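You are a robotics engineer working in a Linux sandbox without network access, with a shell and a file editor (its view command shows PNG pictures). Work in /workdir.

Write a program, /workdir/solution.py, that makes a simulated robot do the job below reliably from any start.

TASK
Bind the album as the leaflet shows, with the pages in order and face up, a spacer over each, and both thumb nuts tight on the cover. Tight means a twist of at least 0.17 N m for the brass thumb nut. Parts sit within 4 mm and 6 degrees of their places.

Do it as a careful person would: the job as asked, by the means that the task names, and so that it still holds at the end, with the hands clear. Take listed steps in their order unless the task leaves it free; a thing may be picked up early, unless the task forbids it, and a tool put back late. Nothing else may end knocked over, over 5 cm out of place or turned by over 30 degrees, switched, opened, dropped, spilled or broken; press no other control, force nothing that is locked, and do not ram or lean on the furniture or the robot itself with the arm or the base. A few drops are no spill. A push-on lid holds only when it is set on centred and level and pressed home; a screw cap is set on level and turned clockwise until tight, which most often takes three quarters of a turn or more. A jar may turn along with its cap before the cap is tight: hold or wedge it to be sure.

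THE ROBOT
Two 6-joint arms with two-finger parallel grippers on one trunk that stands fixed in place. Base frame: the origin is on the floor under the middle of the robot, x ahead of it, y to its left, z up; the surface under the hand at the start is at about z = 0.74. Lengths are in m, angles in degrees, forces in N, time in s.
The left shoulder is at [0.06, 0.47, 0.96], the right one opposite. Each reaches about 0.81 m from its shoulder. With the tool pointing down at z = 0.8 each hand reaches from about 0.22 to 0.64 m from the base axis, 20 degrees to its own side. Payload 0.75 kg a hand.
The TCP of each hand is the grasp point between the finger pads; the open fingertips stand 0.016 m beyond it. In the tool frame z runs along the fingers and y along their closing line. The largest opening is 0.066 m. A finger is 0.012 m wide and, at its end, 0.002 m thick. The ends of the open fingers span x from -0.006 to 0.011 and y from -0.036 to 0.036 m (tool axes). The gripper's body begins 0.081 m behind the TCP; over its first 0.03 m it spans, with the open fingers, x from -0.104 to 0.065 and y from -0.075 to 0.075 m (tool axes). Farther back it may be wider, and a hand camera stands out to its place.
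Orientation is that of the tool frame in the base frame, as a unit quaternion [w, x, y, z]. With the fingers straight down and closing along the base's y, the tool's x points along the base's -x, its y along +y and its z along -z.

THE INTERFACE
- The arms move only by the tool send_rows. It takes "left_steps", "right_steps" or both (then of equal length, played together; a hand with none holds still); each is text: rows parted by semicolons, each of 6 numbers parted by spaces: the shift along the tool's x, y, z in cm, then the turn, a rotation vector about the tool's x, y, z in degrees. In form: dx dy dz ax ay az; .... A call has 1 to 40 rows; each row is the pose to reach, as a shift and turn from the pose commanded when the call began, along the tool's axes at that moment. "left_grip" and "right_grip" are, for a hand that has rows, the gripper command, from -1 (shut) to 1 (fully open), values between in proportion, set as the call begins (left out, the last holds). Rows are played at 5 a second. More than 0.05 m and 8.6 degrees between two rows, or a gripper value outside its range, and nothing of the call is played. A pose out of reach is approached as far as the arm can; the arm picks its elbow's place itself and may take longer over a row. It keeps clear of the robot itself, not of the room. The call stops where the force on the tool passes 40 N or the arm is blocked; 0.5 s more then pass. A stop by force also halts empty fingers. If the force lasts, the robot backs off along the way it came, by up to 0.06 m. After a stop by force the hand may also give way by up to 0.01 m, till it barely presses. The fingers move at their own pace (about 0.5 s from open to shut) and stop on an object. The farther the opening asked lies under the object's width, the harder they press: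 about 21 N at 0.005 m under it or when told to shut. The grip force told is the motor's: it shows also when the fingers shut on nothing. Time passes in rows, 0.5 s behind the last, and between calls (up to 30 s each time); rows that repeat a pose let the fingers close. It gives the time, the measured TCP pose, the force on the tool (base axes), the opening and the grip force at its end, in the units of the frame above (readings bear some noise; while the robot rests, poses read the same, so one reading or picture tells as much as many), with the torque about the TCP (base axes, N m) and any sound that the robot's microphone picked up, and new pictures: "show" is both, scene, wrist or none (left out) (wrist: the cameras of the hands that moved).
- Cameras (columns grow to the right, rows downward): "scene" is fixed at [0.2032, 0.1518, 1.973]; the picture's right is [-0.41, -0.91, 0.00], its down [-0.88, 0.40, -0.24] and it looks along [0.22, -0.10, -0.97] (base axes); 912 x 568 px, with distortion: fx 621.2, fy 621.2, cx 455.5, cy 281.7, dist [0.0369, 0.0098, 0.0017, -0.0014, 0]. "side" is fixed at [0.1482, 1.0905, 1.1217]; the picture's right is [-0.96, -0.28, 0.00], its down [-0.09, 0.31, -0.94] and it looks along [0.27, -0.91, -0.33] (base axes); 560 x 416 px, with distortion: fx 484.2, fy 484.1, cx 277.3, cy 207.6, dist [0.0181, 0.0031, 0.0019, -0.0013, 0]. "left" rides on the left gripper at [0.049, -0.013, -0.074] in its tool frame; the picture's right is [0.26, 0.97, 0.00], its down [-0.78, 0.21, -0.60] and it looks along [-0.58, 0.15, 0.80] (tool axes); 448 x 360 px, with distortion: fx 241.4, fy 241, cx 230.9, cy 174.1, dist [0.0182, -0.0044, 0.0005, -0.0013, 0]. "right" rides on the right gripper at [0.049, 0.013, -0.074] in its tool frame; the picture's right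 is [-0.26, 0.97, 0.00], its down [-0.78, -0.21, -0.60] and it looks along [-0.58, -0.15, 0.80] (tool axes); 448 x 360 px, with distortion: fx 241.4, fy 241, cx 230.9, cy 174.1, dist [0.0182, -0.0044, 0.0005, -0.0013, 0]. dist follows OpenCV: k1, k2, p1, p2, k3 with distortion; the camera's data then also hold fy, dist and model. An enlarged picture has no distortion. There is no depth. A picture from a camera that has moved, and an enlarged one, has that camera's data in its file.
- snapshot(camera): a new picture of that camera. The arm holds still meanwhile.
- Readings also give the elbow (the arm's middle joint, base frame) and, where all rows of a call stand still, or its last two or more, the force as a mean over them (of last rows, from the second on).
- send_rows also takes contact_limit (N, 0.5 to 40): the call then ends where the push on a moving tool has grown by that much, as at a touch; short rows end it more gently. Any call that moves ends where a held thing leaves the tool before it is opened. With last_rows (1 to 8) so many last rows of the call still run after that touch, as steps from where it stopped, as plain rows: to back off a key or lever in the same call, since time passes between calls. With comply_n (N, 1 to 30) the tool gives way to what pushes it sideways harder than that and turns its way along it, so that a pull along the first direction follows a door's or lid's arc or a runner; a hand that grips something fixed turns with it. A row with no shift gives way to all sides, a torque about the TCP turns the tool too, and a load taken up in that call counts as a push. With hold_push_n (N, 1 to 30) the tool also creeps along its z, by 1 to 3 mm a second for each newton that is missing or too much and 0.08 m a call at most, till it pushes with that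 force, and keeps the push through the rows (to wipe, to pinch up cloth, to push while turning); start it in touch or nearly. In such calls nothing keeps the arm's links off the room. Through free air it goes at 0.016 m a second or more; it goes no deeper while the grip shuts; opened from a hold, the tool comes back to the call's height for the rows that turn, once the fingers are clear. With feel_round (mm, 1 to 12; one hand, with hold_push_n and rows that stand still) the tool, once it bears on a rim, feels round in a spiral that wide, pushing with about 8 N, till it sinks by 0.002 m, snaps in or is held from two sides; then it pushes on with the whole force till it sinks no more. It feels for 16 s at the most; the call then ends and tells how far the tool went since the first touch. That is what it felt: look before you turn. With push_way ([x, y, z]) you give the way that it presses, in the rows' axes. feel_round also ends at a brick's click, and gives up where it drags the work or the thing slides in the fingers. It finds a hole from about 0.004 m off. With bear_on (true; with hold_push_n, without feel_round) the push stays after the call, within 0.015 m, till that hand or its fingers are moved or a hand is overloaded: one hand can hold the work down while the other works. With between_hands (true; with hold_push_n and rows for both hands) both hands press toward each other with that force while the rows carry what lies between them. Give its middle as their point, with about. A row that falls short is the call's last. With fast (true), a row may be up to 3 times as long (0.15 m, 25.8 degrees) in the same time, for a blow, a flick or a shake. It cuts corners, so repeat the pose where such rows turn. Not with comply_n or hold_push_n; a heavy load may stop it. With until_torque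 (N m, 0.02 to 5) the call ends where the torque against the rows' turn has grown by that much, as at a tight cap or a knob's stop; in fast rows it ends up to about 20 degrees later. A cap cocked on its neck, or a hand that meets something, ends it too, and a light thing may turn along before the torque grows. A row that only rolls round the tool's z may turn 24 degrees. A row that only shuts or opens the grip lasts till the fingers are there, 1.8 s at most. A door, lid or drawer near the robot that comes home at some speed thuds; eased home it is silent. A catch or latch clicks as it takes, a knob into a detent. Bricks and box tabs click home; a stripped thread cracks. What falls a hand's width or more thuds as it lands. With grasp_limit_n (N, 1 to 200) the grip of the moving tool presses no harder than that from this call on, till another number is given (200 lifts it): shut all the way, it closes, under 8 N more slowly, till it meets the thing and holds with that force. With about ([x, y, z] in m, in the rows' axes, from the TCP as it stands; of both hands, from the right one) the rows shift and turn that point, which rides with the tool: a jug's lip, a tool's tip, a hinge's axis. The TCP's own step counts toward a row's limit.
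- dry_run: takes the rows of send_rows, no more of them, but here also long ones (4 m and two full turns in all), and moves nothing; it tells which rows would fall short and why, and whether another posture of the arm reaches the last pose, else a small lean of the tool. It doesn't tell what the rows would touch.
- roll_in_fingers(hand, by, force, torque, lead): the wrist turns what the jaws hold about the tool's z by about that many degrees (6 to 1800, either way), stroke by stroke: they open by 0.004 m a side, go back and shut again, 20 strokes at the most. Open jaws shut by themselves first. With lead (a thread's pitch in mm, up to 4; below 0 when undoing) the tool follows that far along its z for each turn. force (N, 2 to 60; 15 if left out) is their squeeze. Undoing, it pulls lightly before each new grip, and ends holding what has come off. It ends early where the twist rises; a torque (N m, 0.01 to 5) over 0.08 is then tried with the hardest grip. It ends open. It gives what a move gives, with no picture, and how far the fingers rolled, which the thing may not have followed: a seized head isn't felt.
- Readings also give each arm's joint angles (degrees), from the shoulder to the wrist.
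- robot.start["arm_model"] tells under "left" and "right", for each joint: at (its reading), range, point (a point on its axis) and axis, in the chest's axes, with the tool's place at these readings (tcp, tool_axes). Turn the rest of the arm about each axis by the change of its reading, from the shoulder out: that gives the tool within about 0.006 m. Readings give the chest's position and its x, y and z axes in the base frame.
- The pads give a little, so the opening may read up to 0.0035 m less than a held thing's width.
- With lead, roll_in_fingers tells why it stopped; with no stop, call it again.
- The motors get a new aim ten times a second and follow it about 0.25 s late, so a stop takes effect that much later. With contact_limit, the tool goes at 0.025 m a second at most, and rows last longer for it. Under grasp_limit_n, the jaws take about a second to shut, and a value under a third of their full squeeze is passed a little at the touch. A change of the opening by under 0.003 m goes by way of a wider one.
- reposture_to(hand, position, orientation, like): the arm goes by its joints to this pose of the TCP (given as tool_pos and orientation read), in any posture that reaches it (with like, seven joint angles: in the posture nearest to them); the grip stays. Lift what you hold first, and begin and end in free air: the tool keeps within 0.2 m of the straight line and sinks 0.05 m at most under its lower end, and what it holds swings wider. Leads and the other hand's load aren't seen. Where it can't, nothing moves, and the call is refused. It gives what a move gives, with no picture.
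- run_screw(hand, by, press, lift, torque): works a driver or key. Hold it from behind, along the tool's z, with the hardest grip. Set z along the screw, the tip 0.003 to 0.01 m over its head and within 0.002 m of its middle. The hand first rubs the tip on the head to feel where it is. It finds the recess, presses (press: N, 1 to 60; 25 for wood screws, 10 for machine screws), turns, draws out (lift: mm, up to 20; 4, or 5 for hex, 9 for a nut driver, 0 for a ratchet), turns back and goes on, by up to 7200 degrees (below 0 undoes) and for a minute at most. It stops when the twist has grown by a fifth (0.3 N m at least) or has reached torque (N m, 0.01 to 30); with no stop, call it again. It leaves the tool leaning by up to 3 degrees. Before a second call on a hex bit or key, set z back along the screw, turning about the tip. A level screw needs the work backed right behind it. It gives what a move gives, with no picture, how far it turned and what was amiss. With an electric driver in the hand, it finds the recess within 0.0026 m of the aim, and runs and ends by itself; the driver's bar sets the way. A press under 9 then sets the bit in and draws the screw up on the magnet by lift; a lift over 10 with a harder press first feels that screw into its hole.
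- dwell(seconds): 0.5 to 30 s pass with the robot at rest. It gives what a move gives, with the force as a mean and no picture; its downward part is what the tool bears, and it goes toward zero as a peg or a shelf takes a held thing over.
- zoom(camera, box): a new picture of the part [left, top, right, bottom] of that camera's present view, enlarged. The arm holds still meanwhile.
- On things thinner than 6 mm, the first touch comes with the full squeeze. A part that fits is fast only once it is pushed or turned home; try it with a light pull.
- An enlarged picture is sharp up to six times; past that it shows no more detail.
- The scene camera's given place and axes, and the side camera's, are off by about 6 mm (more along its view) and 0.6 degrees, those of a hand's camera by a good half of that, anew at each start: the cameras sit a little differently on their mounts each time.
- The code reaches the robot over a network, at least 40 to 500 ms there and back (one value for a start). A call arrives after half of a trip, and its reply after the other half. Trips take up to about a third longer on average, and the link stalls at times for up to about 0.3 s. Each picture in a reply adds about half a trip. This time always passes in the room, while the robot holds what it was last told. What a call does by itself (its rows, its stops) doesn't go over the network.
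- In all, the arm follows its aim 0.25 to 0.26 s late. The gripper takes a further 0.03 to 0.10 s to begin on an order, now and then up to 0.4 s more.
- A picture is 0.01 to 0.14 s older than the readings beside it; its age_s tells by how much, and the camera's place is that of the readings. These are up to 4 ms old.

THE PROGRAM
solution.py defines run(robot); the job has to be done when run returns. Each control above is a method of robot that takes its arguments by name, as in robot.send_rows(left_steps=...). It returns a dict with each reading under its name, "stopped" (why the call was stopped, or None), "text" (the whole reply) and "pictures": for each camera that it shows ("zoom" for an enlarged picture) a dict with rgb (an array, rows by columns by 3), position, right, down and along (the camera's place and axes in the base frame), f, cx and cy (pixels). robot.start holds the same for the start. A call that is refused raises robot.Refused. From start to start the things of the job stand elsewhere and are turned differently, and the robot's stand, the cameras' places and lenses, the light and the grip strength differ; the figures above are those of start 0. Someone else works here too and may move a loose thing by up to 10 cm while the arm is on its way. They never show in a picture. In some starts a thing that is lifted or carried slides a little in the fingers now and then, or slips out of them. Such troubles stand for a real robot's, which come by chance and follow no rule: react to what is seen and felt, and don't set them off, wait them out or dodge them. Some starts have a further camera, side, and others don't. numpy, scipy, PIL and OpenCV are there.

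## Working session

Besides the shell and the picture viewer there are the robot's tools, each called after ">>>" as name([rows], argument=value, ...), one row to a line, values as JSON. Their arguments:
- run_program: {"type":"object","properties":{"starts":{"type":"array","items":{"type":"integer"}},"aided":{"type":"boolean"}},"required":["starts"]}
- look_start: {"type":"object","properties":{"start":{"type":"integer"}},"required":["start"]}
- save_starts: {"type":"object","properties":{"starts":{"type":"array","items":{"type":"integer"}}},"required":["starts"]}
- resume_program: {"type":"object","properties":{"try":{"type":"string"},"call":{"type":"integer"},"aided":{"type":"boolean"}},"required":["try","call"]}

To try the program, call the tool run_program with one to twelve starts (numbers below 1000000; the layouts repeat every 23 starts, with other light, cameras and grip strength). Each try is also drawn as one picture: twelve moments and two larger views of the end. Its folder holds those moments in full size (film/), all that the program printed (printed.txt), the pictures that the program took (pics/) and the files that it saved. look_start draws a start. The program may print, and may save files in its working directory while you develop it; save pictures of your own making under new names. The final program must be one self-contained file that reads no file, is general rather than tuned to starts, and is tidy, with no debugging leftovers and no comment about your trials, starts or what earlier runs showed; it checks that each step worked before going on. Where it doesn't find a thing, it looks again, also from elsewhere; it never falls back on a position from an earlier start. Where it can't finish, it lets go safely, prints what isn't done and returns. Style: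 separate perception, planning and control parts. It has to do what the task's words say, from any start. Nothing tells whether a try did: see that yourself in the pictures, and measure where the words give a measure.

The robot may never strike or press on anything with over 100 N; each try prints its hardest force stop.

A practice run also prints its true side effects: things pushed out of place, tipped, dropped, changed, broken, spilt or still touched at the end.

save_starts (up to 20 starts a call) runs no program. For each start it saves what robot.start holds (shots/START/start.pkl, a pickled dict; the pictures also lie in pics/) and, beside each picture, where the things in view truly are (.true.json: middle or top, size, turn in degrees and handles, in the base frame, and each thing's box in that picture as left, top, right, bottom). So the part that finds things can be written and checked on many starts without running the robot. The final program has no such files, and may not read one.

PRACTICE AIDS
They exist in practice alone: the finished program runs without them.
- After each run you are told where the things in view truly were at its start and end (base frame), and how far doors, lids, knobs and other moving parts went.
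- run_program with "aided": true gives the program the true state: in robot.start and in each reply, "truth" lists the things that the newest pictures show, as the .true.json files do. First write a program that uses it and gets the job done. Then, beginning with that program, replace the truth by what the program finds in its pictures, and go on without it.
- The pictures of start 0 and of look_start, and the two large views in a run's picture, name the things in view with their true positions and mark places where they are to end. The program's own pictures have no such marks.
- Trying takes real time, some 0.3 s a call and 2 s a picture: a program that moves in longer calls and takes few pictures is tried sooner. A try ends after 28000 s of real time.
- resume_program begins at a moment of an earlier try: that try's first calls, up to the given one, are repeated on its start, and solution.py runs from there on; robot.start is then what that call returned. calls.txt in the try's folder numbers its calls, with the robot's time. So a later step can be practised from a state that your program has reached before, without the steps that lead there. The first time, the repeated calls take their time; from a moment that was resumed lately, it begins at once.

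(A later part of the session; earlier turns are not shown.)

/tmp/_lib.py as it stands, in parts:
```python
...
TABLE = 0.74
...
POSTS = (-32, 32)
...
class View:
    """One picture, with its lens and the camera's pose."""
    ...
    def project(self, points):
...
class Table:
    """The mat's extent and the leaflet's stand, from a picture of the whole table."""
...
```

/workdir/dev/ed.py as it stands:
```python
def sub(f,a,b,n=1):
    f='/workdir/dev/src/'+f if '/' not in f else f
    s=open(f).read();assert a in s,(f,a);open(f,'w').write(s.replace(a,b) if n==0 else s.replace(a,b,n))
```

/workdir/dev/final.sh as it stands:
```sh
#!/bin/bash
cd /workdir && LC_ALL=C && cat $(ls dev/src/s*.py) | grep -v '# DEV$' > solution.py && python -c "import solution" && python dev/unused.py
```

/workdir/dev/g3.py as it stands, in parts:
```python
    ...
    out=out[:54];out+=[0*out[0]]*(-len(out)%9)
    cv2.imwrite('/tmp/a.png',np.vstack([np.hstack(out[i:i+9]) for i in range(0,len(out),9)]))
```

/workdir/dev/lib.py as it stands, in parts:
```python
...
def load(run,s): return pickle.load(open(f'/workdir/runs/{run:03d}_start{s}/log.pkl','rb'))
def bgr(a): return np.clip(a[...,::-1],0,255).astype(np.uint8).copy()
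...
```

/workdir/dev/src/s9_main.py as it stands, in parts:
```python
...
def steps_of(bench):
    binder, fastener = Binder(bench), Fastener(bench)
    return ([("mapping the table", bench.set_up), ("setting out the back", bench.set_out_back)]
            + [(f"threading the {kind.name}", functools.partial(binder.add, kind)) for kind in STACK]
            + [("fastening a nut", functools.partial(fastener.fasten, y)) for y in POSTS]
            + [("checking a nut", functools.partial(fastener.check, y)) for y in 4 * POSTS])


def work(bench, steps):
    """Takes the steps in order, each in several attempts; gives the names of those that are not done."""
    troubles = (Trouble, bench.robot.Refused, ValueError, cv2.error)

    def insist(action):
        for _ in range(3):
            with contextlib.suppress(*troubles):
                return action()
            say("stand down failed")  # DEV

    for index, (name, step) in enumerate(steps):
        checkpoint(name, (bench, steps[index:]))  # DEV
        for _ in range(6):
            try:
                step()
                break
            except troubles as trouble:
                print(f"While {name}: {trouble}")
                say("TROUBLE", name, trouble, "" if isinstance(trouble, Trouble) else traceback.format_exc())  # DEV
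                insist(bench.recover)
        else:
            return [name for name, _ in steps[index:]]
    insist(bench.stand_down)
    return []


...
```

```bash
cd /workdir/dev; cat src/s3x_sight.py src/s4_plan.py
```

```text
# =============================================================================
# Perception: close views of single parts
# =============================================================================

def best_of(fits):
    """The best of some pairs of a pose and its quality."""
    return max(fits, key=lambda fit: fit[1])


def spot(view, thing, spread):
    """Finds a lying thing near its pose, else farther off and turned any way; gives its pose and a quality."""
    kind, z = thing.kind, thing.pose[2, 3]
    doubt = LYING if view.levelled else UNSURE

    def refined(guess, half, matcher=colour_matcher):
        yaws = yaw_of(guess.pose) + (np.arange(-9, 10, 3) if kind.period else np.zeros(1))
        match = search(view, kind, guess.middle, (half, half), yaws, z=z, matcher=matcher)[0]
        pose, share = fit_outline(view, kind.outline, match.pose, doubt, (4, 2.5, 1.5, 1.5))
        return pose, match.score + share

    best = refined(thing, spread)
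    if best[1] < 1.45:
        afar = search(view, kind, thing.middle, (0.08, 0.08), None if kind.period else [yaw_of(thing.pose)], z=z)[0]
        best = best_of([best, refined(thing, spread, edge_matcher), refined(afar, 0.008)])
    return best


def spot_in_plane(view, kind, guess, spread, yaws):
    """The best match, on any ground, in the plane of a pose and round its middle, and its score."""
    camera, plane = view.pose, guess @ shift(z=-TABLE)
    view.pose = inverse(plane) @ camera
    match = search(view, kind, kind.middle, (spread, spread), yaws, matcher=edge_matcher)[0]
    view.pose = camera
    return plane @ match.pose, match.score


def unrolled(spacer):
    """A spacer's pose without the roll about its length, which its outline hardly shows."""
    top = shift(z=SPACER.thickness)
    return spacer @ top @ turn(y=np.degrees(np.arctan2(spacer[2, 0], spacer[2, 2]))) @ inverse(top)


def spot_fallen(view, kind, guesses, spread, yaws=None):
    """Finds a thing that may lie on others, raised and tilted, from several guesses; gives its pose and a quality."""
    matches = [spot_in_plane(view, kind, guess, spread, yaws) for guess in guesses]
    fits = []
    for pose, _ in sorted(matches, key=lambda match: lean_of(match[0]) / 300 - match[1])[:6]:
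        for reaches in ((8, 6, 4), (2.5, 1.5, 1.5)):
            pose, share = fit_outline(view, kind.outline, pose, LYING if kind is NUT else PROPPED, reaches)
            pose = unrolled(pose) if kind is SPACER else pose
        fits.append((pose, share + spot_in_plane(view, kind, pose, 4 * MM, [0])[1]))
    return best_of(fits)


def resting_poses(kind, middle, others):
    """Ways in which a part may have come to lie near a point, among or on other things."""
    others = [other for other in others if distance_to(other.footprint, middle) < 0.12]
    if kind is NUT:
        levels = {0.0} | {other.top for other in others if other.kind.radius > 0.06}
        return [flat(*middle[:2], 0, TABLE + z) for z in levels]
    highest = POST_TOP + 0.012 if any(other.kind is BACK for other in others) else 0.022
    leans = [(lean * np.cos(way), lean * np.sin(way)) for lean, count in ((0, 1), (14, 6), (28, 8))
             for way in np.arange(count) * 2 * np.pi / count]
    return [shift(*middle[:2], TABLE + z) @ turn(*lean) @ shift(*-kind.middle)
            for z in np.arange(0.004, highest, 0.016) for lean in leans
            if np.sin(np.radians(np.hypot(*lean))) * 0.5 * kind.radius < z + 0.006]


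def sight_album(view, guess, count, reach):
    """Finds the album by all its edges, then the posts finely; gives its pose and the share of edges met."""
    others = view.blocks

    def stack_at(pose):
        view.blocks = others + [block(kind, pose @ shift(z=level_of(index)), -0.3)
                                for index, kind in enumerate(STACK[:count])]
        return pose

    whole, core = album_outline(count, True), album_outline(count, False)
    lean = 0.15 if view.levelled else 1.0
    pose = seek_outline(view, whole, stack_at(flat(*guess[:2, 3], yaw_of(guess))), (reach, reach, 0))
    doubt = (2 * MM, 2 * MM, lean * 3 * MM, lean, lean, 2)
    pose, share = fit_outline(view, whole, stack_at(pose), doubt, (4, 2.5, 1.5))
    pose, _ = fit_outline(view, core, stack_at(pose), [0.3 * MM] * 3 + [0.05, 0.05, 0.2], (2, 1.5, 1.5))
    view.blocks = others
    return pose, share


def track_album(view, guess, count, reach):
    """Finds the album near a guess and, if that fits poorly, farther off and turned."""
    pose, share = sight_album(view, guess, count, reach)
    for enough, far, yaws in ((0.8, 10 * MM, (0, -3, 3)), (0.6, 40 * MM, (0, -6, 6, -12, 12))):
        if share < enough:
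            other = best_of(sight_album(view, guess @ turn(z=yaw), count, far) for yaw in yaws)
            if other[1] > share + 0.06:
                pose, share = other
    return pose, share


def sight_part(view, kind, guess, reach, held, touched):
    """Finds a part at the posts, which may have tipped or slid in the fingers; these hide some of it.

    A spacer's tip looks much like a turn, and is taken for one until the spacer has touched the posts.
    """
    x = kind.grips[0][0][0] / MM
    view.blocks = [(guess, (x - 25, -20, kind.thickness / MM + 0.5), (x + 25, 20, 90))] if held else []
    leans = (0.3, 0.3, 1.5) if kind is SPACER else (1.5, 1.5, 1.5)
    tips = [shift(x * MM) @ turn(y=tip) @ shift(-x * MM) for tip in (-4, 0, 3, 6, 10)]
    if kind is SPACER and touched:
        leans, tips = (3, 0.3, 0.3), [turn(x=tip) for tip in (-12, -6, 0, 6, 12)]
    doubt = (3 * MM, 3 * MM, 3 * MM, *leans)

    def fitted(pose, far):
        if far:
            pose = seek_outline(view, kind.outline, pose, (far, far, far / 2))
        pose, share = fit_outline(view, kind.outline, pose, doubt, (5, 3, 2, 1.5, 1.5))
        return pose, share - np.clip(length(offset(guess, pose)[:3]) / MM - 2, 0, 5) / 60

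    fits = [fitted(guess, 0), fitted(guess, reach)]
    if best_of(fits)[1] < 0.9:
        fits += [fitted(guess @ tip, 6 * MM) for tip in tips]
    if best_of(fits)[1] < 0.75 and held:
        fits += [fitted(guess @ turn(x=roll), 25 * MM) for roll in (-5, 0, 5)]
    if best_of(fits)[1] < 0.93:
        fits += [fitted(pose, far) for pose, _ in sorted(fits, key=lambda fit: -fit[1])[:4] for far in (0, 5 * MM)]
    return best_of(fits)


def sight_cover(view, guess, anew):
    """Finds the cover on the stack; if anew, it may have shifted and turned by more."""
    doubt = (3 * MM, 3 * MM, 1.5 * MM if anew else 0.4 * MM, 0.4, 0.4, 2)

    def fitted(pose, reach):
        pose = seek_outline(view, COVER.outline, pose, (reach, reach, min(reach / 4, 2 * MM)))
        return fit_outline(view, COVER.outline, pose, doubt, (4, 2.5, 1.5, 1.5))

    fits = [fitted(guess, 8 * MM if anew else 4 * MM)]
    if anew and fits[0][1] < 0.65:
        fits += [fitted(guess @ turn(z=yaw), 20 * MM) for yaw in range(-12, 13, 3)]
    return best_of(fits)


def sight_post(view, foot):
    """Finds the end of a post that stands out of the cover."""
    end = Outline().rod(0, 0, 2.38, np.arange(66.5, 72.5, 0.5)).loop(ring(0, 0, 2.2, 12), 72.8, side=-1)
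    return fit_outline(view, end, foot, (MM, MM, 0.01 * MM, 0.01, 0.01, 0.01), (4, 2.5, 1.5, 1.5))


def sight_nut(view, guess, reach, rise):
    """Finds a nut whose lean is known and whose height is known to about a rise."""
    pose = seek_outline(view, NUT.outline, guess, (reach, reach, rise))
    return fit_outline(view, NUT.outline, pose, (3 * MM, 3 * MM, rise / 2, 0.05, 0.05, 0.01), (4, 2.5, 1.5, 1.5))


def lies_collar_up(view, nut):
    """Whether the mouth of a nut's bore, seen at a slant, stands higher than the rim."""
    doubt = (2 * MM, 2 * MM, 0.01 * MM, 0.01, 0.01, 0.01)
    rim, bore = (fit_outline(view, Outline().loop(edge, 12, 1.0), nut, doubt, (3, 2, 1.5))[0] for edge in (DISC, BORE))
    x, y, z = view.eye - carry(nut, NUT.thickness * UP)
    say("collar %.2f" % (np.dot(offset(bore, rim)[:2], [x, y]) * z / (x * x + y * y) / MM))  # DEV
    return np.dot(offset(bore, rim)[:2], [x, y]) * z / (x * x + y * y) > 1.5 * MM


# =============================================================================
# Planning: grasps and reach
# =============================================================================

WORKER, WATCHER = "right", "left"
LINKAGES = {side: Linkage(side) for side in (WORKER, WATCHER)}
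WIDEST = 66 * MM
OVER_TABLE, OVER_POSTS = 0.04, 0.098
GRIPPER = np.array([[x, y, z] for x in (-0.107, 0.065) for y in (-0.075, 0.075) for z in (-0.097, -0.14)]
                   + [[0, y, 0] for y in (-0.04, 0.04)])
WRIST = np.array([[x, y, -0.097] for x in (-0.045, 0.05) for y in (-0.03, 0.03)]
                 + [[0, -0.075, -0.097], [0, 0.075, -0.097], [-0.06, 0, -0.17]])
BODY_FRONT, BODY_TOP = 0.195, 0.935
TIPPING = [shift(x, 0, z) @ DOWN for x, z in ((0.026, 0.045), (0.026, 0.017), (-0.008, 0.017), (-0.008, 0.045))]


class Grasp:
    """A way to hold a part: the hand's pose in the part's frame, before and after the fingers shut."""

    def __init__(self, kind, grip, flip, tilt):
        point, way, self.width = grip
        self.tilt = tilt
        self.opening = min(WIDEST, self.width + (30 if kind is BACK else 18) * MM)
        lift = (0.7 + 3.3 * abs(np.sin(np.radians(tilt)))) * MM
        centring = shift(x=TIP[0, 3] if kind is NUT else 0)
        self.reach, self.hold = (shift(*point + lift * UP) @ turn(z=angle - 90 + flip) @ turn(y=tilt) @ DOWN @ centring
                                 for angle in (way, 0 if kind is SPACER else way))
        self.rough = kind is SPACER and (way != 0 or point.any())
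        self.cost = (tilt / 20) ** 2 + abs(tilt) / 20
        if kind is SPACER:
            self.cost += abs(way) / 10 + (way / 25) ** 2 + (point[1] / 0.025) ** 2
        elif kind is not NUT:
            self.cost += 0.5 * abs(np.sin(np.radians(way)))


@functools.cache
def grasps_of(kind):
    return [Grasp(kind, grip, flip, tilt) for grip in kind.grips for flip in (0, 180)
            for tilt in (0, -10, 10, -18, 18, -26, 26, -33, 33, -40, -46)]


SLANTED = [Grasp(NUT, (0 * UP, way, 24 * MM), 0, 36) for way in range(90, 450, 15)]


def strain(side, hands, leeway=0.0):
    """How awkward it is to work at hand poses; infinite where, with a leeway in degrees, they are out of reach."""
    linkage = LINKAGES[side]
    q = linkage.joints(hands)
    slack = np.minimum(linkage.slack(q), linkage.slack(linkage.joints(raised(hands, OVER_POSTS))) + 4) - 6
    cost = (2 / (1 + np.maximum(slack, 0) / 4) + (np.maximum(46 - q[..., 2], 0) / 6) ** 2
            + 4 * np.maximum(-slack, 0) + abs(q[..., 3]) / 60 + abs(q[..., 5]) / 200)
    return np.where(slack > -leeway, cost, np.inf)


def binding_grasps(kind, album):
    """The grasps with which the worker can bring a part to its place, and their costs, best first."""
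    steepest = {BACK: 40, NUT: 0}.get(kind, 10)
    grasps = [grasp for grasp in grasps_of(kind) if abs(grasp.tilt) <= steepest and not grasp.rough]
    costs = strain(WORKER, raised(album, 0.01) @ np.array([grasp.hold for grasp in grasps]))
    ways = [(cost + 2 * grasp.cost, grasp) for cost, grasp in zip(costs, grasps) if cost < np.inf]
    return sorted(ways, key=lambda way: way[0])


def berth(side):
    """Where a hand waits, out of the scene camera's and the other arm's way."""
    outward = -LINKAGES[side].mirror
    return shift(0.12, 0.78 * outward, 0.97) @ turn(z=80 * outward) @ DOWN


def overlook(side, point):
    """A hand's pose for looking down on a point of the table."""
    shoulder = LINKAGES[side].shoulder[:2]
    x, y = point[:2] - shoulder
    return (flat(*shoulder, np.degrees(np.arctan2(y, x)), TABLE + 0.17)
            @ shift(np.clip(np.hypot(x, y) - 0.06, 0.2, 0.46)) @ turn(y=8) @ DOWN)


def scan_points():
    """Hands, and points for them to look at, that cover the table."""
    return [(side, np.array([x, y * linkage.mirror])) for side, linkage in LINKAGES.items()
            for x, y in ((0.25, -0.14), (0.35, -0.06), (0.44, -0.2), (0.51, -0.38), (0.52, -0.51), (0.31, -0.4))]


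def watch_pose(album):
    """Where the watching hand holds its camera to see the posts from the spine's side, and the cost."""
    linkage = LINKAGES[WATCHER]
    sight = shift(0, 0, POST_TOP - 0.012)
    camera = turn(y=90 + 35) @ shift(z=-0.28) @ turn(y=17) @ turn(z=14.85) @ shift(-0.0464, 0.013, 0.0896)
    offsets = np.array([0, -10, 10, -20, 20, -30, 30])
    hands = np.array([album @ sight @ turn(z=angle) @ camera for angle in offsets])
    slack = linkage.slack(linkage.joints(hands)) - 8
    cost = np.where(slack > 0, 2 / (1 + np.maximum(slack, 0) / 4), 100 - slack) + (offsets / 20) ** 2
    return hands[cost.argmin()], cost.min()


# =============================================================================
# Planning: room on the table
# =============================================================================

Move = collections.namedtuple("Move", "thing side grasp pose")


def points_on(thing, sunk=0.0):
    """Points on the rim of a thing, sunk by some depth, on its ornament and along the posts of the back."""
    kind = thing.kind
    rim = Outline().loop(kind.body / MM, (thing.top - sunk) / MM, 6).rows[:, :3]
    ornament = kind.outline.rows[kind.outline.rows[:, 2] > kind.thickness + MM, :3]
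    posts = [[0, y * MM, z] for y in POSTS for z in np.arange(0.02, POST_TOP + 0.005, 0.008) if kind is BACK]
    return carry(thing.pose, np.r_[rim, ornament, np.reshape(posts, (-1, 3))])


def touches(hand, opening, points, margin):
    """Whether the gripper comes near any of some points."""
    x, y, z = carry(inverse(hand), points).T
    depth = -z
    fingers = ((depth > -MM) & (depth < 0.1) & (abs(y) < opening / 2 + 3 * MM + np.minimum(0.6 * depth, 0.028) + margin)
               & (x > -6 * MM - 0.37 * np.minimum(depth, 0.062) - margin)
               & (x < 6 * MM + 0.22 * np.minimum(depth, 0.05) + margin))
    body = (depth > 0.088 - margin) & (x > -0.107 - margin) & (x < 0.065 + margin) & (abs(y) < 0.075 + margin)
    return (fingers | body).any()


def gaps_to(polygon, kind, poses):
    """How far a part at each pose stays from a convex polygon."""
    def beyond(convex, points):
        normals, offsets = sides_of(convex)
        return ((points[..., :2] @ normals.T).min(1) - offsets).max(1)

    body = box(*np.c_[kind.body.min(0), kind.body.max(0)].ravel())
    ours = np.c_[body, np.zeros(4), np.ones(4)] @ poses.transpose(0, 2, 1)
    theirs = (polygon - poses[:, None, :2, 3]) @ poses[:, :2, :2]
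    return np.maximum(beyond(polygon, ours), beyond(body, theirs))


def spread_out(values, slope):
    """The least sequence over the values that changes by no more than a slope, with a step to spare."""
    index = np.arange(len(values))
    apart = np.maximum(abs(index - index[:, None]) - 1, 0)
    return np.maximum((np.array(values) - slope * apart).max(1), 0)


class Planner:
    """Chooses what to move next, how and where, among the things on the table."""

    CLEARING, REGRASP, HANDOVER = 9.0, 12.0, 30.0
    MARGINS = 5 * MM, 0.0, -5 * MM

    def __init__(self, table):
        self.table = table
        self.things, self.album = [], None
        self.mishaps = collections.Counter()
        self.margin = self.MARGINS[0]
        sites = np.array([flat(table.near + x, y, yaw) for x in np.arange(0.07, 0.24, 0.01)
                          for y in np.arange(-0.25, -0.139, 0.01) for yaw in (-90, -80, -70, -60)])
        reach = length(sites[:, :2, 3] - LINKAGES[WORKER].shoulder[:2])
        costs = ((reach - 0.45) / 0.04) ** 2 + ((sites[:, 1, 3] + 0.21) / 0.04) ** 2 + [watch_pose(s)[1] for s in sites]
        fit = costs < costs.min() + 5
        self.sites, self.site_costs = sites[fit], costs[fit]

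    @property
    def standing(self):
        """Everything on the table."""
        return self.things + ([self.album] if self.album else [])

    @property
    def site(self):
        return self.album.pose if self.album else self.sites[self.site_costs.argmin()]

    def leaflet_gap(self, points):
        """How far some points stay in front of the leaflet, which leans back."""
        return distance_to(self.table.leaflet, points - np.outer(points[:, 2] - TABLE, [0.45, 0, 0])).min()

    def in_the_way(self, hand, grasp, thing, clouds):
        """The things that the gripper meets at a pose, or None if it meets what cannot be moved."""
        wrist = carry(hand, np.r_[WRIST, WRIST - 0.04 * UP])
        other_post = [[0, -grasp.hold[1, 3], z] for z in np.arange(0.02, POST_TOP + 0.005, 0.008)]
        if (self.leaflet_gap(carry(hand, GRIPPER)) < 8 * MM
                or ((wrist[:, 0] < BODY_FRONT) & (wrist[:, 2] < BODY_TOP)).any()
                or thing.kind is BACK and touches(grasp.hold, grasp.opening, other_post, self.MARGINS[0])):
            return None
        return [other for other, cloud in clouds.items()
                if other is not thing and touches(hand, grasp.opening, cloud, self.margin)]

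    def ways_to_pick(self, side, thing, ways, fixed, leeway=0.0):
        """Of some grasps with costs, those with which an arm can take a thing: (cost, grasp, things in the way)."""
        clouds = {other: points_on(other, 12 * MM * thing.fallen)
                  for other in self.standing if length(other.middle - thing.middle) < 0.3}
        hands = thing.pose @ np.reshape([grasp.reach for _, grasp in ways], (-1, 4, 4))
        found = []
        for (cost, grasp), hand, effort in zip(ways, hands, strain(side, hands, leeway)):
            others = self.in_the_way(hand, grasp, thing, clouds) if effort < np.inf else None
            if others is not None and not any(other in fixed for other in others):
                cost += effort + 3 * self.mishaps[grasp] + self.CLEARING * len(others)
                found.append((cost, grasp, [] if thing.fallen else others))
        return sorted(found, key=lambda way: way[0])

    def spots(self, kind):
        """Poses all over the near part of the table."""
        xs = self.table.near + np.arange(0.03, 0.42, 0.015)
        ys = np.arange(self.table.right + 0.03, self.table.left - 0.03, 0.02)
        turns = np.array([turn(z=yaw) @ shift(*-kind.middle) for yaw in range(0, 360, 30 if kind is NUT else 15)])
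        return (np.array([shift(x, y, TABLE) for x in xs for y in ys])[:, None] @ turns).reshape(-1, 4, 4)

    def outlook(self, kind, poses, soon):
        """How much work is left for a part that lies at each pose; unless wanted soon, it leaves the middle free."""
        middles = poses[:, :2, :3] @ kind.middle + poses[:, :2, 3]
        outward = middles - LINKAGES[WORKER].shoulder[:2]
        cost = self.HANDOVER + 20 * length(outward)
        near = length(outward) < 0.7
        stretched = poses[near]
        stretched[:, :2, 3] += 0.012 * unit(outward[near])
        plain = [(self.REGRASP + grasp.cost, grasp) for grasp in grasps_of(kind)
                 if grasp.tilt in (0, -18, 18) and not grasp.rough]
        for ways in (binding_grasps(kind, self.site), plain):
            for extra, grasp in ways[::len(ways) // 16 + 1]:
                cost[near] = np.minimum(cost[near], extra + strain(WORKER, stretched @ grasp.hold))
        nearest = np.min([length(middles - linkage.shoulder[:2]) for linkage in LINKAGES.values()], axis=0)
        cost += 150 * np.maximum(nearest - 0.58, 0)
        return cost + (0 if soon else 5) * ((abs(middles[:, 1]) < 0.16) & (middles[:, 0] < 0.52))

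    def best_hop(self, thing, poses, costs, fixed, may_clear):
        """The cheapest pick and place to one of some poses, and the things to clear away first."""
        kind = thing.kind
        room = (30 if kind is NUT else 20) * MM
        corners = np.c_[kind.body, 0 * kind.body[:, 0], 1 + 0 * kind.body[:, 0]] @ poses.transpose(0, 2, 1)
        free = self.table.holds(corners, 0.025 if kind in (NUT, SPACER) else 0.004).all(1)
        for polygon in [self.table.leaflet] + [other.footprint for other in fixed]:
            free &= gaps_to(polygon, kind, poses) > room + 15 * MM
        poses, costs = poses[free], costs[free]
        others = [other for other in self.things if other is not thing and other not in fixed]
        gaps = np.reshape([gaps_to(other.footprint, kind, poses) - room - (10 * MM if other.kind is NUT else 0)
                           for other in others], (len(others), len(poses))).T
        clearing = self.CLEARING if may_clear and not thing.fallen else np.inf
        costs = (costs + length(poses[:, :2, 3] - thing.pose[:2, 3])
                 + np.where(gaps < 0, clearing, np.exp(-abs(gaps) / 0.015)).sum(1))
        options = []
        for side, linkage in LINKAGES.items():
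            reach = length(poses[:, :2, :3] @ kind.middle + poses[:, :2, 3] - linkage.shoulder[:2])
            rough_costs = costs + 60 * np.maximum(reach - 0.56, 0)
            spots = np.argsort(rough_costs)[:2500]
            spots = spots[rough_costs[spots] < np.inf]
            ways = [(grasp.cost, grasp) for grasp in grasps_of(kind)]
            for cost, grasp, met in self.ways_to_pick(side, thing, ways, fixed if may_clear else self.standing, 4)[:24]:
                totals = cost + costs[spots] + strain(side, poses[spots] @ grasp.hold)
                options += [(totals[i], side, grasp, spots[i], met)
                            for i in np.argsort(totals)[:20] if totals[i] < np.inf]
        clouds = {other: points_on(other) for other in self.standing}
        for _, side, grasp, spot, met in sorted(options, key=lambda option: option[0]):
            cleared = met + [other for other, gap in zip(others, gaps[spot]) if gap < 0 and other not in met]
            met = self.in_the_way(poses[spot] @ grasp.hold, grasp, thing, clouds)
            if met is not None and all(other in cleared for other in met):
                return Move(thing, side, grasp, poses[spot]), cleared
        return None, []

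    def first_move(self, thing, poses=None, costs=None, fixed=(), depth=0):
        """The first move on a thing's way to a better pose: its own, or that of a thing in the way."""
        if poses is None:
            poses = self.spots(thing.kind)
            costs = self.outlook(thing.kind, poses, soon=depth == 0)
        fixed = list(fixed) + ([self.album] if self.album else [])
        for _ in range(4):
            move, others = self.best_hop(thing, poses, costs, fixed, may_clear=depth < 2)
            if not others:
                return move
            kept = fixed + [thing, Thing(thing.kind, move.pose)]
            moves = [self.first_move(other, fixed=kept, depth=depth + 1) for other in others]
            if all(moves):
                return moves[0]
            fixed += [other for other, move in zip(others, moves) if move is None]
        return None

    def direct_move(self, kind):
        """The pick, with no pose to place at, that takes a part of a kind straight to the posts, if there is one."""
        ways = [(cost, Move(thing, WORKER, grasp, None)) for thing in self.things if thing.kind is kind is not BACK
                for cost, grasp, _ in self.ways_to_pick(WORKER, thing, binding_grasps(kind, self.site), self.standing)]
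        return min(ways, key=lambda way: way[0])[1] if ways else None

    def rescue(self):
        """A move that takes a fallen thing off what it lies on, if there is one."""
        return next(filter(None, (self.first_move(thing) for thing in self.things if thing.fallen)), None)

    def next_move(self, kind):
        """The next move on the way of the back to its site, or of another kind to the posts; a tight one at need."""
        things = sorted((thing for thing in self.things if thing.kind is kind),
                        key=lambda thing: length(thing.middle - LINKAGES[WORKER].shoulder))
        try:
            for margin in self.MARGINS:
                self.margin = margin
                to_site = (self.first_move(thing, self.sites, self.site_costs) for thing in things if kind is BACK)
                for move in itertools.chain([self.direct_move(kind)], to_site, map(self.first_move, things)):
                    if move:
                        return move
        finally:
            self.margin = self.MARGINS[0]
        raise Trouble(f"no {kind.name} can be reached")

    def upending_move(self, nut):
        """A move that stands a nut on its rim, and the spot, whose x points away from the nut's upper face."""
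        picks = self.ways_to_pick(WORKER, nut, [(0, grasp) for grasp in SLANTED], self.standing)
        on_rim = shift(z=NUT.radius) @ turn(y=-88) @ shift(z=-4.5 * MM) @ SLANTED[0].hold
        hands = [on_rim, *TIPPING]
        spots = self.spots(NUT)
        others = [other for other in self.standing if other is not nut]
        polygons = [self.table.leaflet] + [other.footprint for other in others]
        room = np.min([gaps_to(polygon, NUT, spots) for polygon in polygons], 0)
        costs = sum(strain(WORKER, spots @ hand) for hand in hands) + 100 * np.maximum(0.1 - room, 0)
        fit = (costs < np.inf) & (room > 0.04) & self.table.holds(spots[:, :2, 3], 0.08)
        clouds = {other: points_on(other) for other in others}
        for spot in spots[fit][np.argsort(costs[fit])]:
            if picks and all(self.in_the_way(spot @ hand, SLANTED[0], nut, clouds) == [] for hand in hands):
                return Move(nut, WORKER, picks[0][1], spot @ on_rim @ inverse(picks[0][1].hold)), spot
        raise Trouble("there is no room to turn the nut over")

    def is_site(self, move):
        return move.thing.kind is BACK and (self.sites == move.pose).all((1, 2)).any()

    def route(self, side, start, goal, load=None):
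        """Hand poses from one pose to another: low over the table, clear of the posts and the leaflet.

        load holds the corners of a held part, in the hand's frame.
        """
        shape = GRIPPER if load is None else np.r_[GRIPPER, load]
        height = OVER_POSTS if load is None else OVER_TABLE + 0.1 * length(load).max()

        def lowest(pose):
            return carry(pose, shape)[:, 2].min() - TABLE

        def lift(pose):
            points = carry(pose, shape)
            low = points[points[:, 2] < TABLE + OVER_POSTS, :2]
            tall = [thing for thing in self.standing if thing.kind is BACK and not thing.held]
            near = len(low) and any(gaps_to(np.r_[low, low + MM], BACK, thing.pose[None]) < 0.04 for thing in tall)
            return OVER_POSTS - lowest(pose) if near else 0.0

        poses = LINKAGES[side].swing(*(raised(pose, max(0.0, height - lowest(pose))) for pose in (start, goal)))
        pulls = spread_out([0.025 - self.leaflet_gap(carry(pose, shape)) for pose in poses], 0.02)
        drawn_back = [shift(x=-pull) @ pose for pull, pose in zip(pulls, poses)]
        lifts = spread_out([lift(pose) for pose in drawn_back], 0.025)
        return [raised(poses[0], lifts[0]), *map(raised, drawn_back, lifts), raised(poses[-1], lifts[-1]), goal]
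```

```bash
cd /workdir/dev; python - <<'E'
import sys; sys.path.insert(0,'/workdir/dev')
from ed import sub
sub('s9_main.py','''            + [("fastening a nut", functools.partial(fastener.fasten, y)) for y in POSTS]
            + [("checking a nut", functools.partial(fastener.check, y)) for y in 4 * POSTS])''',
'''            + [(f"fastening nut {index}", functools.partial(fastener.fasten, y)) for index, y in enumerate(POSTS, 1)]
            + [("checking the nuts", functools.partial(fastener.check, y)) for y in 4 * POSTS])''')
sub('s9_main.py','''            return [name for name, _ in steps[index:]]''','''            return [name for name, _ in itertools.groupby(name for name, _ in steps[index:])]''')
E
cat lib.py | head -40; ls ../shots | tr '\n' ' '; ls ../runs | wc -l; ls ../runs/053_start147/pics | head; du -sh ../runs; df -h /workdir | tail -1
```

```text
import glob,re,os
_src=''.join(open(f).read() for f in sorted(glob.glob('/workdir/dev/src/s*.py')))
open('/tmp/_lib.py','w').write(_src)
exec(compile(_src,'/tmp/_lib.py','exec'))
import pickle,time
from plot import grid,panel
def load(run,s): return pickle.load(open(f'/workdir/runs/{run:03d}_start{s}/log.pkl','rb'))
def bgr(a): return np.clip(a[...,::-1],0,255).astype(np.uint8).copy()
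def overlay(view,outline,pose,scale=2,im=None,col=(0,0,255)):
    if im is None: im=cv2.resize(bgr(view.rgb),None,fx=scale,fy=scale,interpolation=cv2.INTER_CUBIC)
    for u in trace(view,outline,pose)[1]:
        cv2.circle(im,tuple(int(round(((v+.5)*scale-.5)*16)) for v in u),14,col,-1,cv2.LINE_AA,4)
    return im
def V(d):
    v=View(d,d['pose']);v.hidden=np.unpackbits(d['hidden'])[:v.hidden.size].reshape(v.hidden.shape);return v
KIND={k.name:k for k in KIT}
def say(*a):pass
def note(*a,**k):pass
def mmdeg(o): return np.round(np.asarray(o) * [1e3, 1e3, 1e3, 1, 1, 1][:len(o)], 1)
np.set_printoptions(suppress=True, linewidth=200)
def wrapped(angle, period=360.0): return (angle + period / 2) % period - period / 2
0 1 10 11 12 13 14 15 16 17 18 19 2 20 21 22 3 4 5 6 7 8 9 185
000_left.json
000_left.png
000_right.json
000_right.png
000_scene.json
000_scene.png
000_side.json
000_side.png
002_zoom.json
002_zoom.png
22G	../runs
/dev/vda        252G   24G   58G  29% /
```

```bash
cd /workdir/dev; cat > /tmp/leaf.py <<'E'
import sys; sys.path.insert(0,'/workdir/dev')
from lib import *
import json
seen={}
for d in sorted(glob.glob('/workdir/runs/0[45]*_start*')):
    s=int(d.split('start')[-1])
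    if s>100 and os.path.exists(d+'/pics/000_scene.png'): seen[s]=d
tiles=[]
for s,d in sorted(seen.items())[:48]:
    fs=sorted(glob.glob(d+'/pics/*_scene.png'))
    f=fs[1] if len(fs)>1 else fs[0]
    j=json.load(open(d+'/pics/000_scene.json'))
    j['rgb']=cv2.imread(f)[...,::-1]
    v=View(j)
    try:
        t=Table(v)
    except Exception as e:
        print(s,e); continue
    p=v.project(np.c_[t.leaflet,np.full(len(t.leaflet),TABLE)])
    (cx,cy),(w,h),a=cv2.minAreaRect(p.astype(np.float32))
    if w<h: a+=90
    a=(a+90)%180-90
    M=cv2.getRotationMatrix2D((cx,cy),a,1.6); M[:,2]+=[120-cx,80-cy]
    im=cv2.warpAffine(bgr(v.rgb),M,(240,160),flags=cv2.INTER_CUBIC)
    cv2.putText(im,str(s),(3,14),0,.5,(0,255,255),1)
    tiles.append(im)
while len(tiles)%8: tiles.append(0*tiles[0])
cv2.imwrite('/tmp/a.png',np.vstack([np.hstack(tiles[i:i+8]) for i in range(0,len(tiles),8)]))
E
python /tmp/leaf.py
```

```text
(no output)
```

View /tmp/a.png

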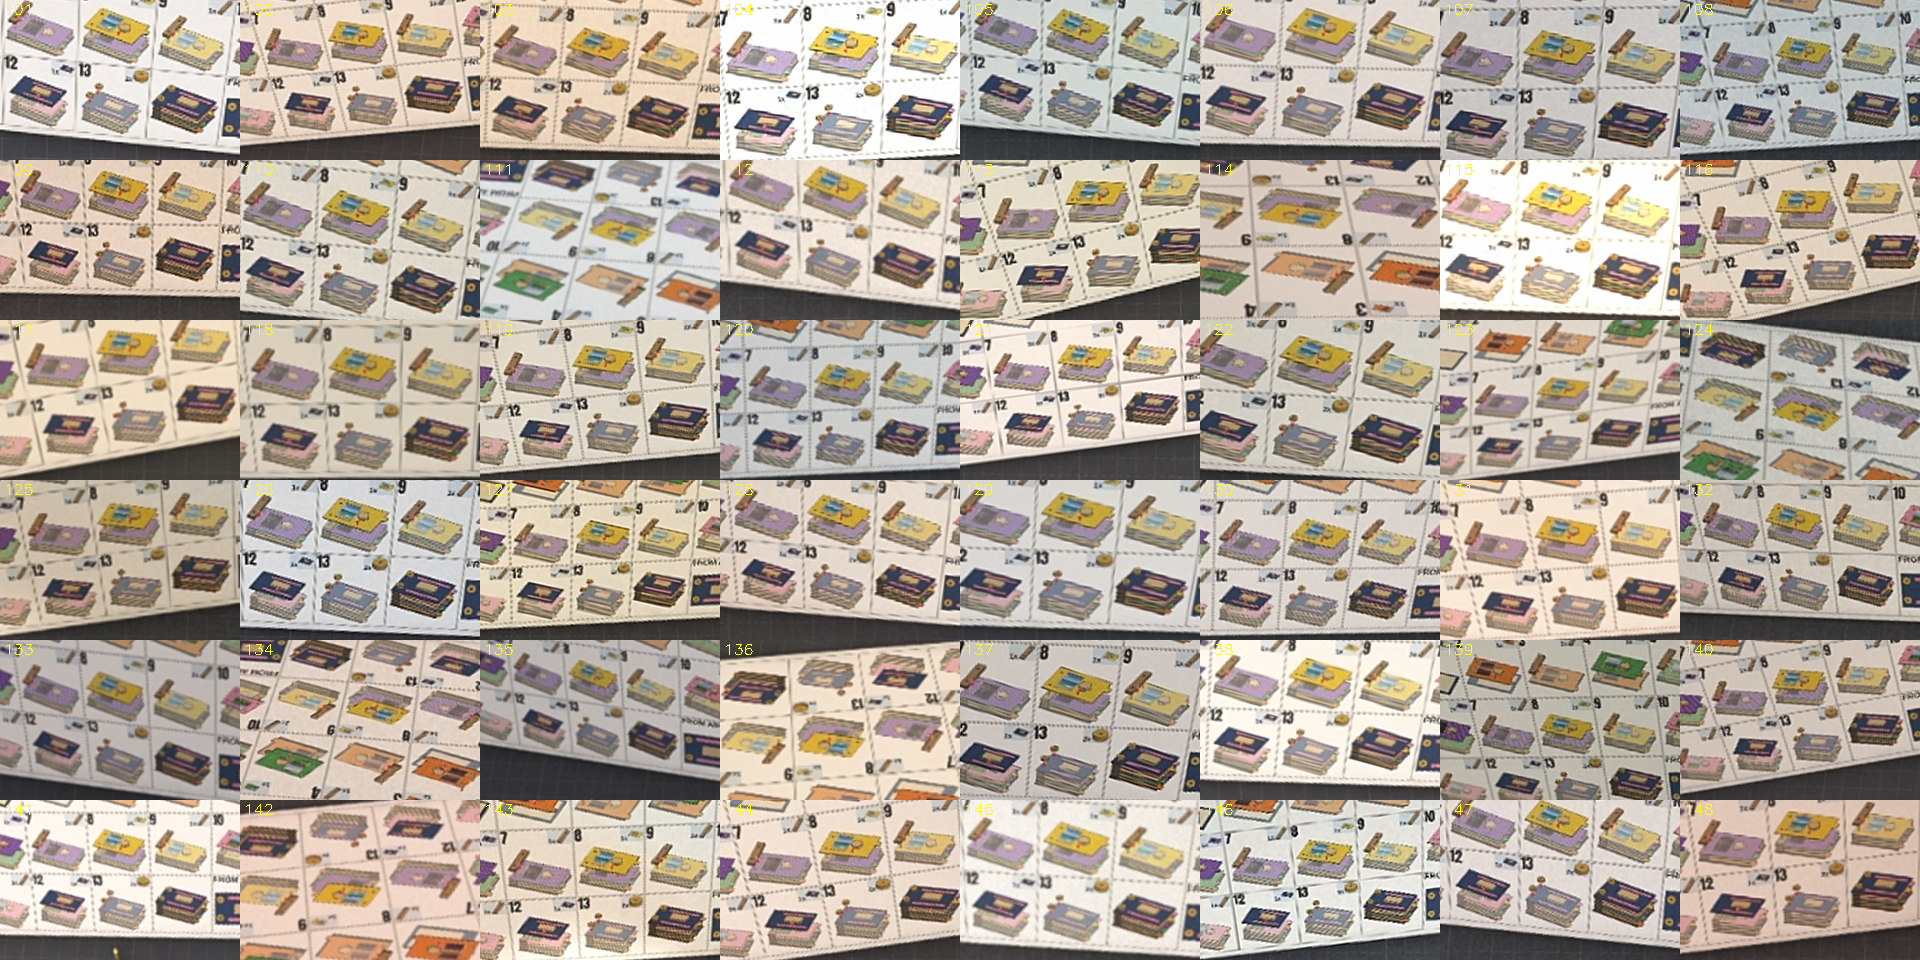

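```bash
cd /workdir; python - <<'E'
import cv2,glob,numpy as np
fs=sorted(glob.glob('runs/047_start115/pics/*_scene.png'))
im=cv2.imread(fs[1])
cv2.imwrite('/tmp/a.png',cv2.resize(im,None,fx=1.7,fy=1.7,interpolation=cv2.INTER_CUBIC))
E
```

```text
(no output)
```

View /tmp/a.png

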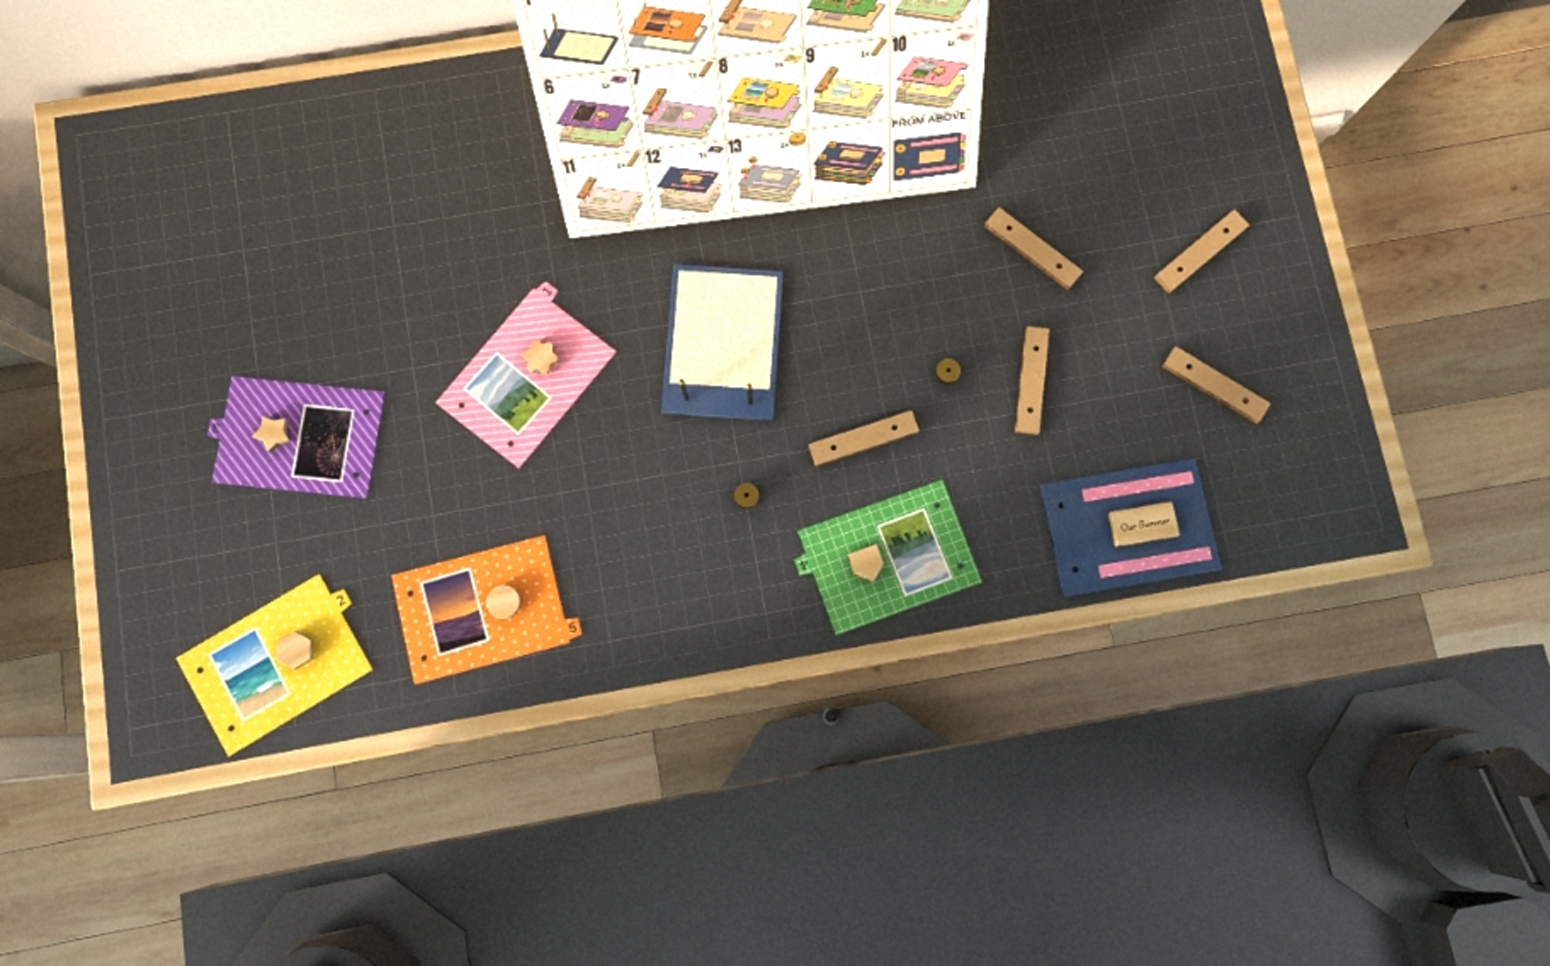

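```bash
cd /workdir; cp -r dev/src dev/old/src_054; dev/final.sh; wc solution.py; grep -n "DEV\|say(\|note(\|checkpoint\|open(\|truth" solution.py; tail -45 solution.py
```

```text
undefined set()
2216 lines; over 120: []
['        """Goes with open fingers to the nut on a post; gives its pose, or None if it is not there."""', '        """Turns the open hand back, centres it on a nut and grips; gives the nut\'s pose."""']
  2215  13100 106235 solution.py
        if nut is None or (inverse(self.post(y)) @ nut)[2, 3] > self.SEATED + 2.5 * MM:
            raise Trouble("the nut does not sit on the cover")
        self.drive(self.post(y) @ shift(z=self.SEATED), snug=True)
        self.firm_tries += 1


# =============================================================================
# The job
# =============================================================================

def steps_of(bench):
    binder, fastener = Binder(bench), Fastener(bench)
    return ([("mapping the table", bench.set_up), ("setting out the back", bench.set_out_back)]
            + [(f"threading the {kind.name}", functools.partial(binder.add, kind)) for kind in STACK]
            + [(f"fastening nut {index}", functools.partial(fastener.fasten, y)) for index, y in enumerate(POSTS, 1)]
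            + [("checking the nuts", functools.partial(fastener.check, y)) for y in 4 * POSTS])


def work(bench, steps):
    """Takes the steps in order, each in several attempts; gives the names of those that are not done."""
    troubles = (Trouble, bench.robot.Refused, ValueError, cv2.error)

    def insist(action):
        for _ in range(3):
            with contextlib.suppress(*troubles):
                return action()

    for index, (name, step) in enumerate(steps):
        for _ in range(6):
            try:
                step()
                break
            except troubles as trouble:
                print(f"While {name}: {trouble}")
                insist(bench.recover)
        else:
            return [name for name, _ in itertools.groupby(name for name, _ in steps[index:])]
    insist(bench.stand_down)
    return []


def run(robot):
    bench = Bench(robot)
    undone = work(bench, steps_of(bench))
    print("Not done: " + ", ".join(undone) if undone else "The album is bound.")
```

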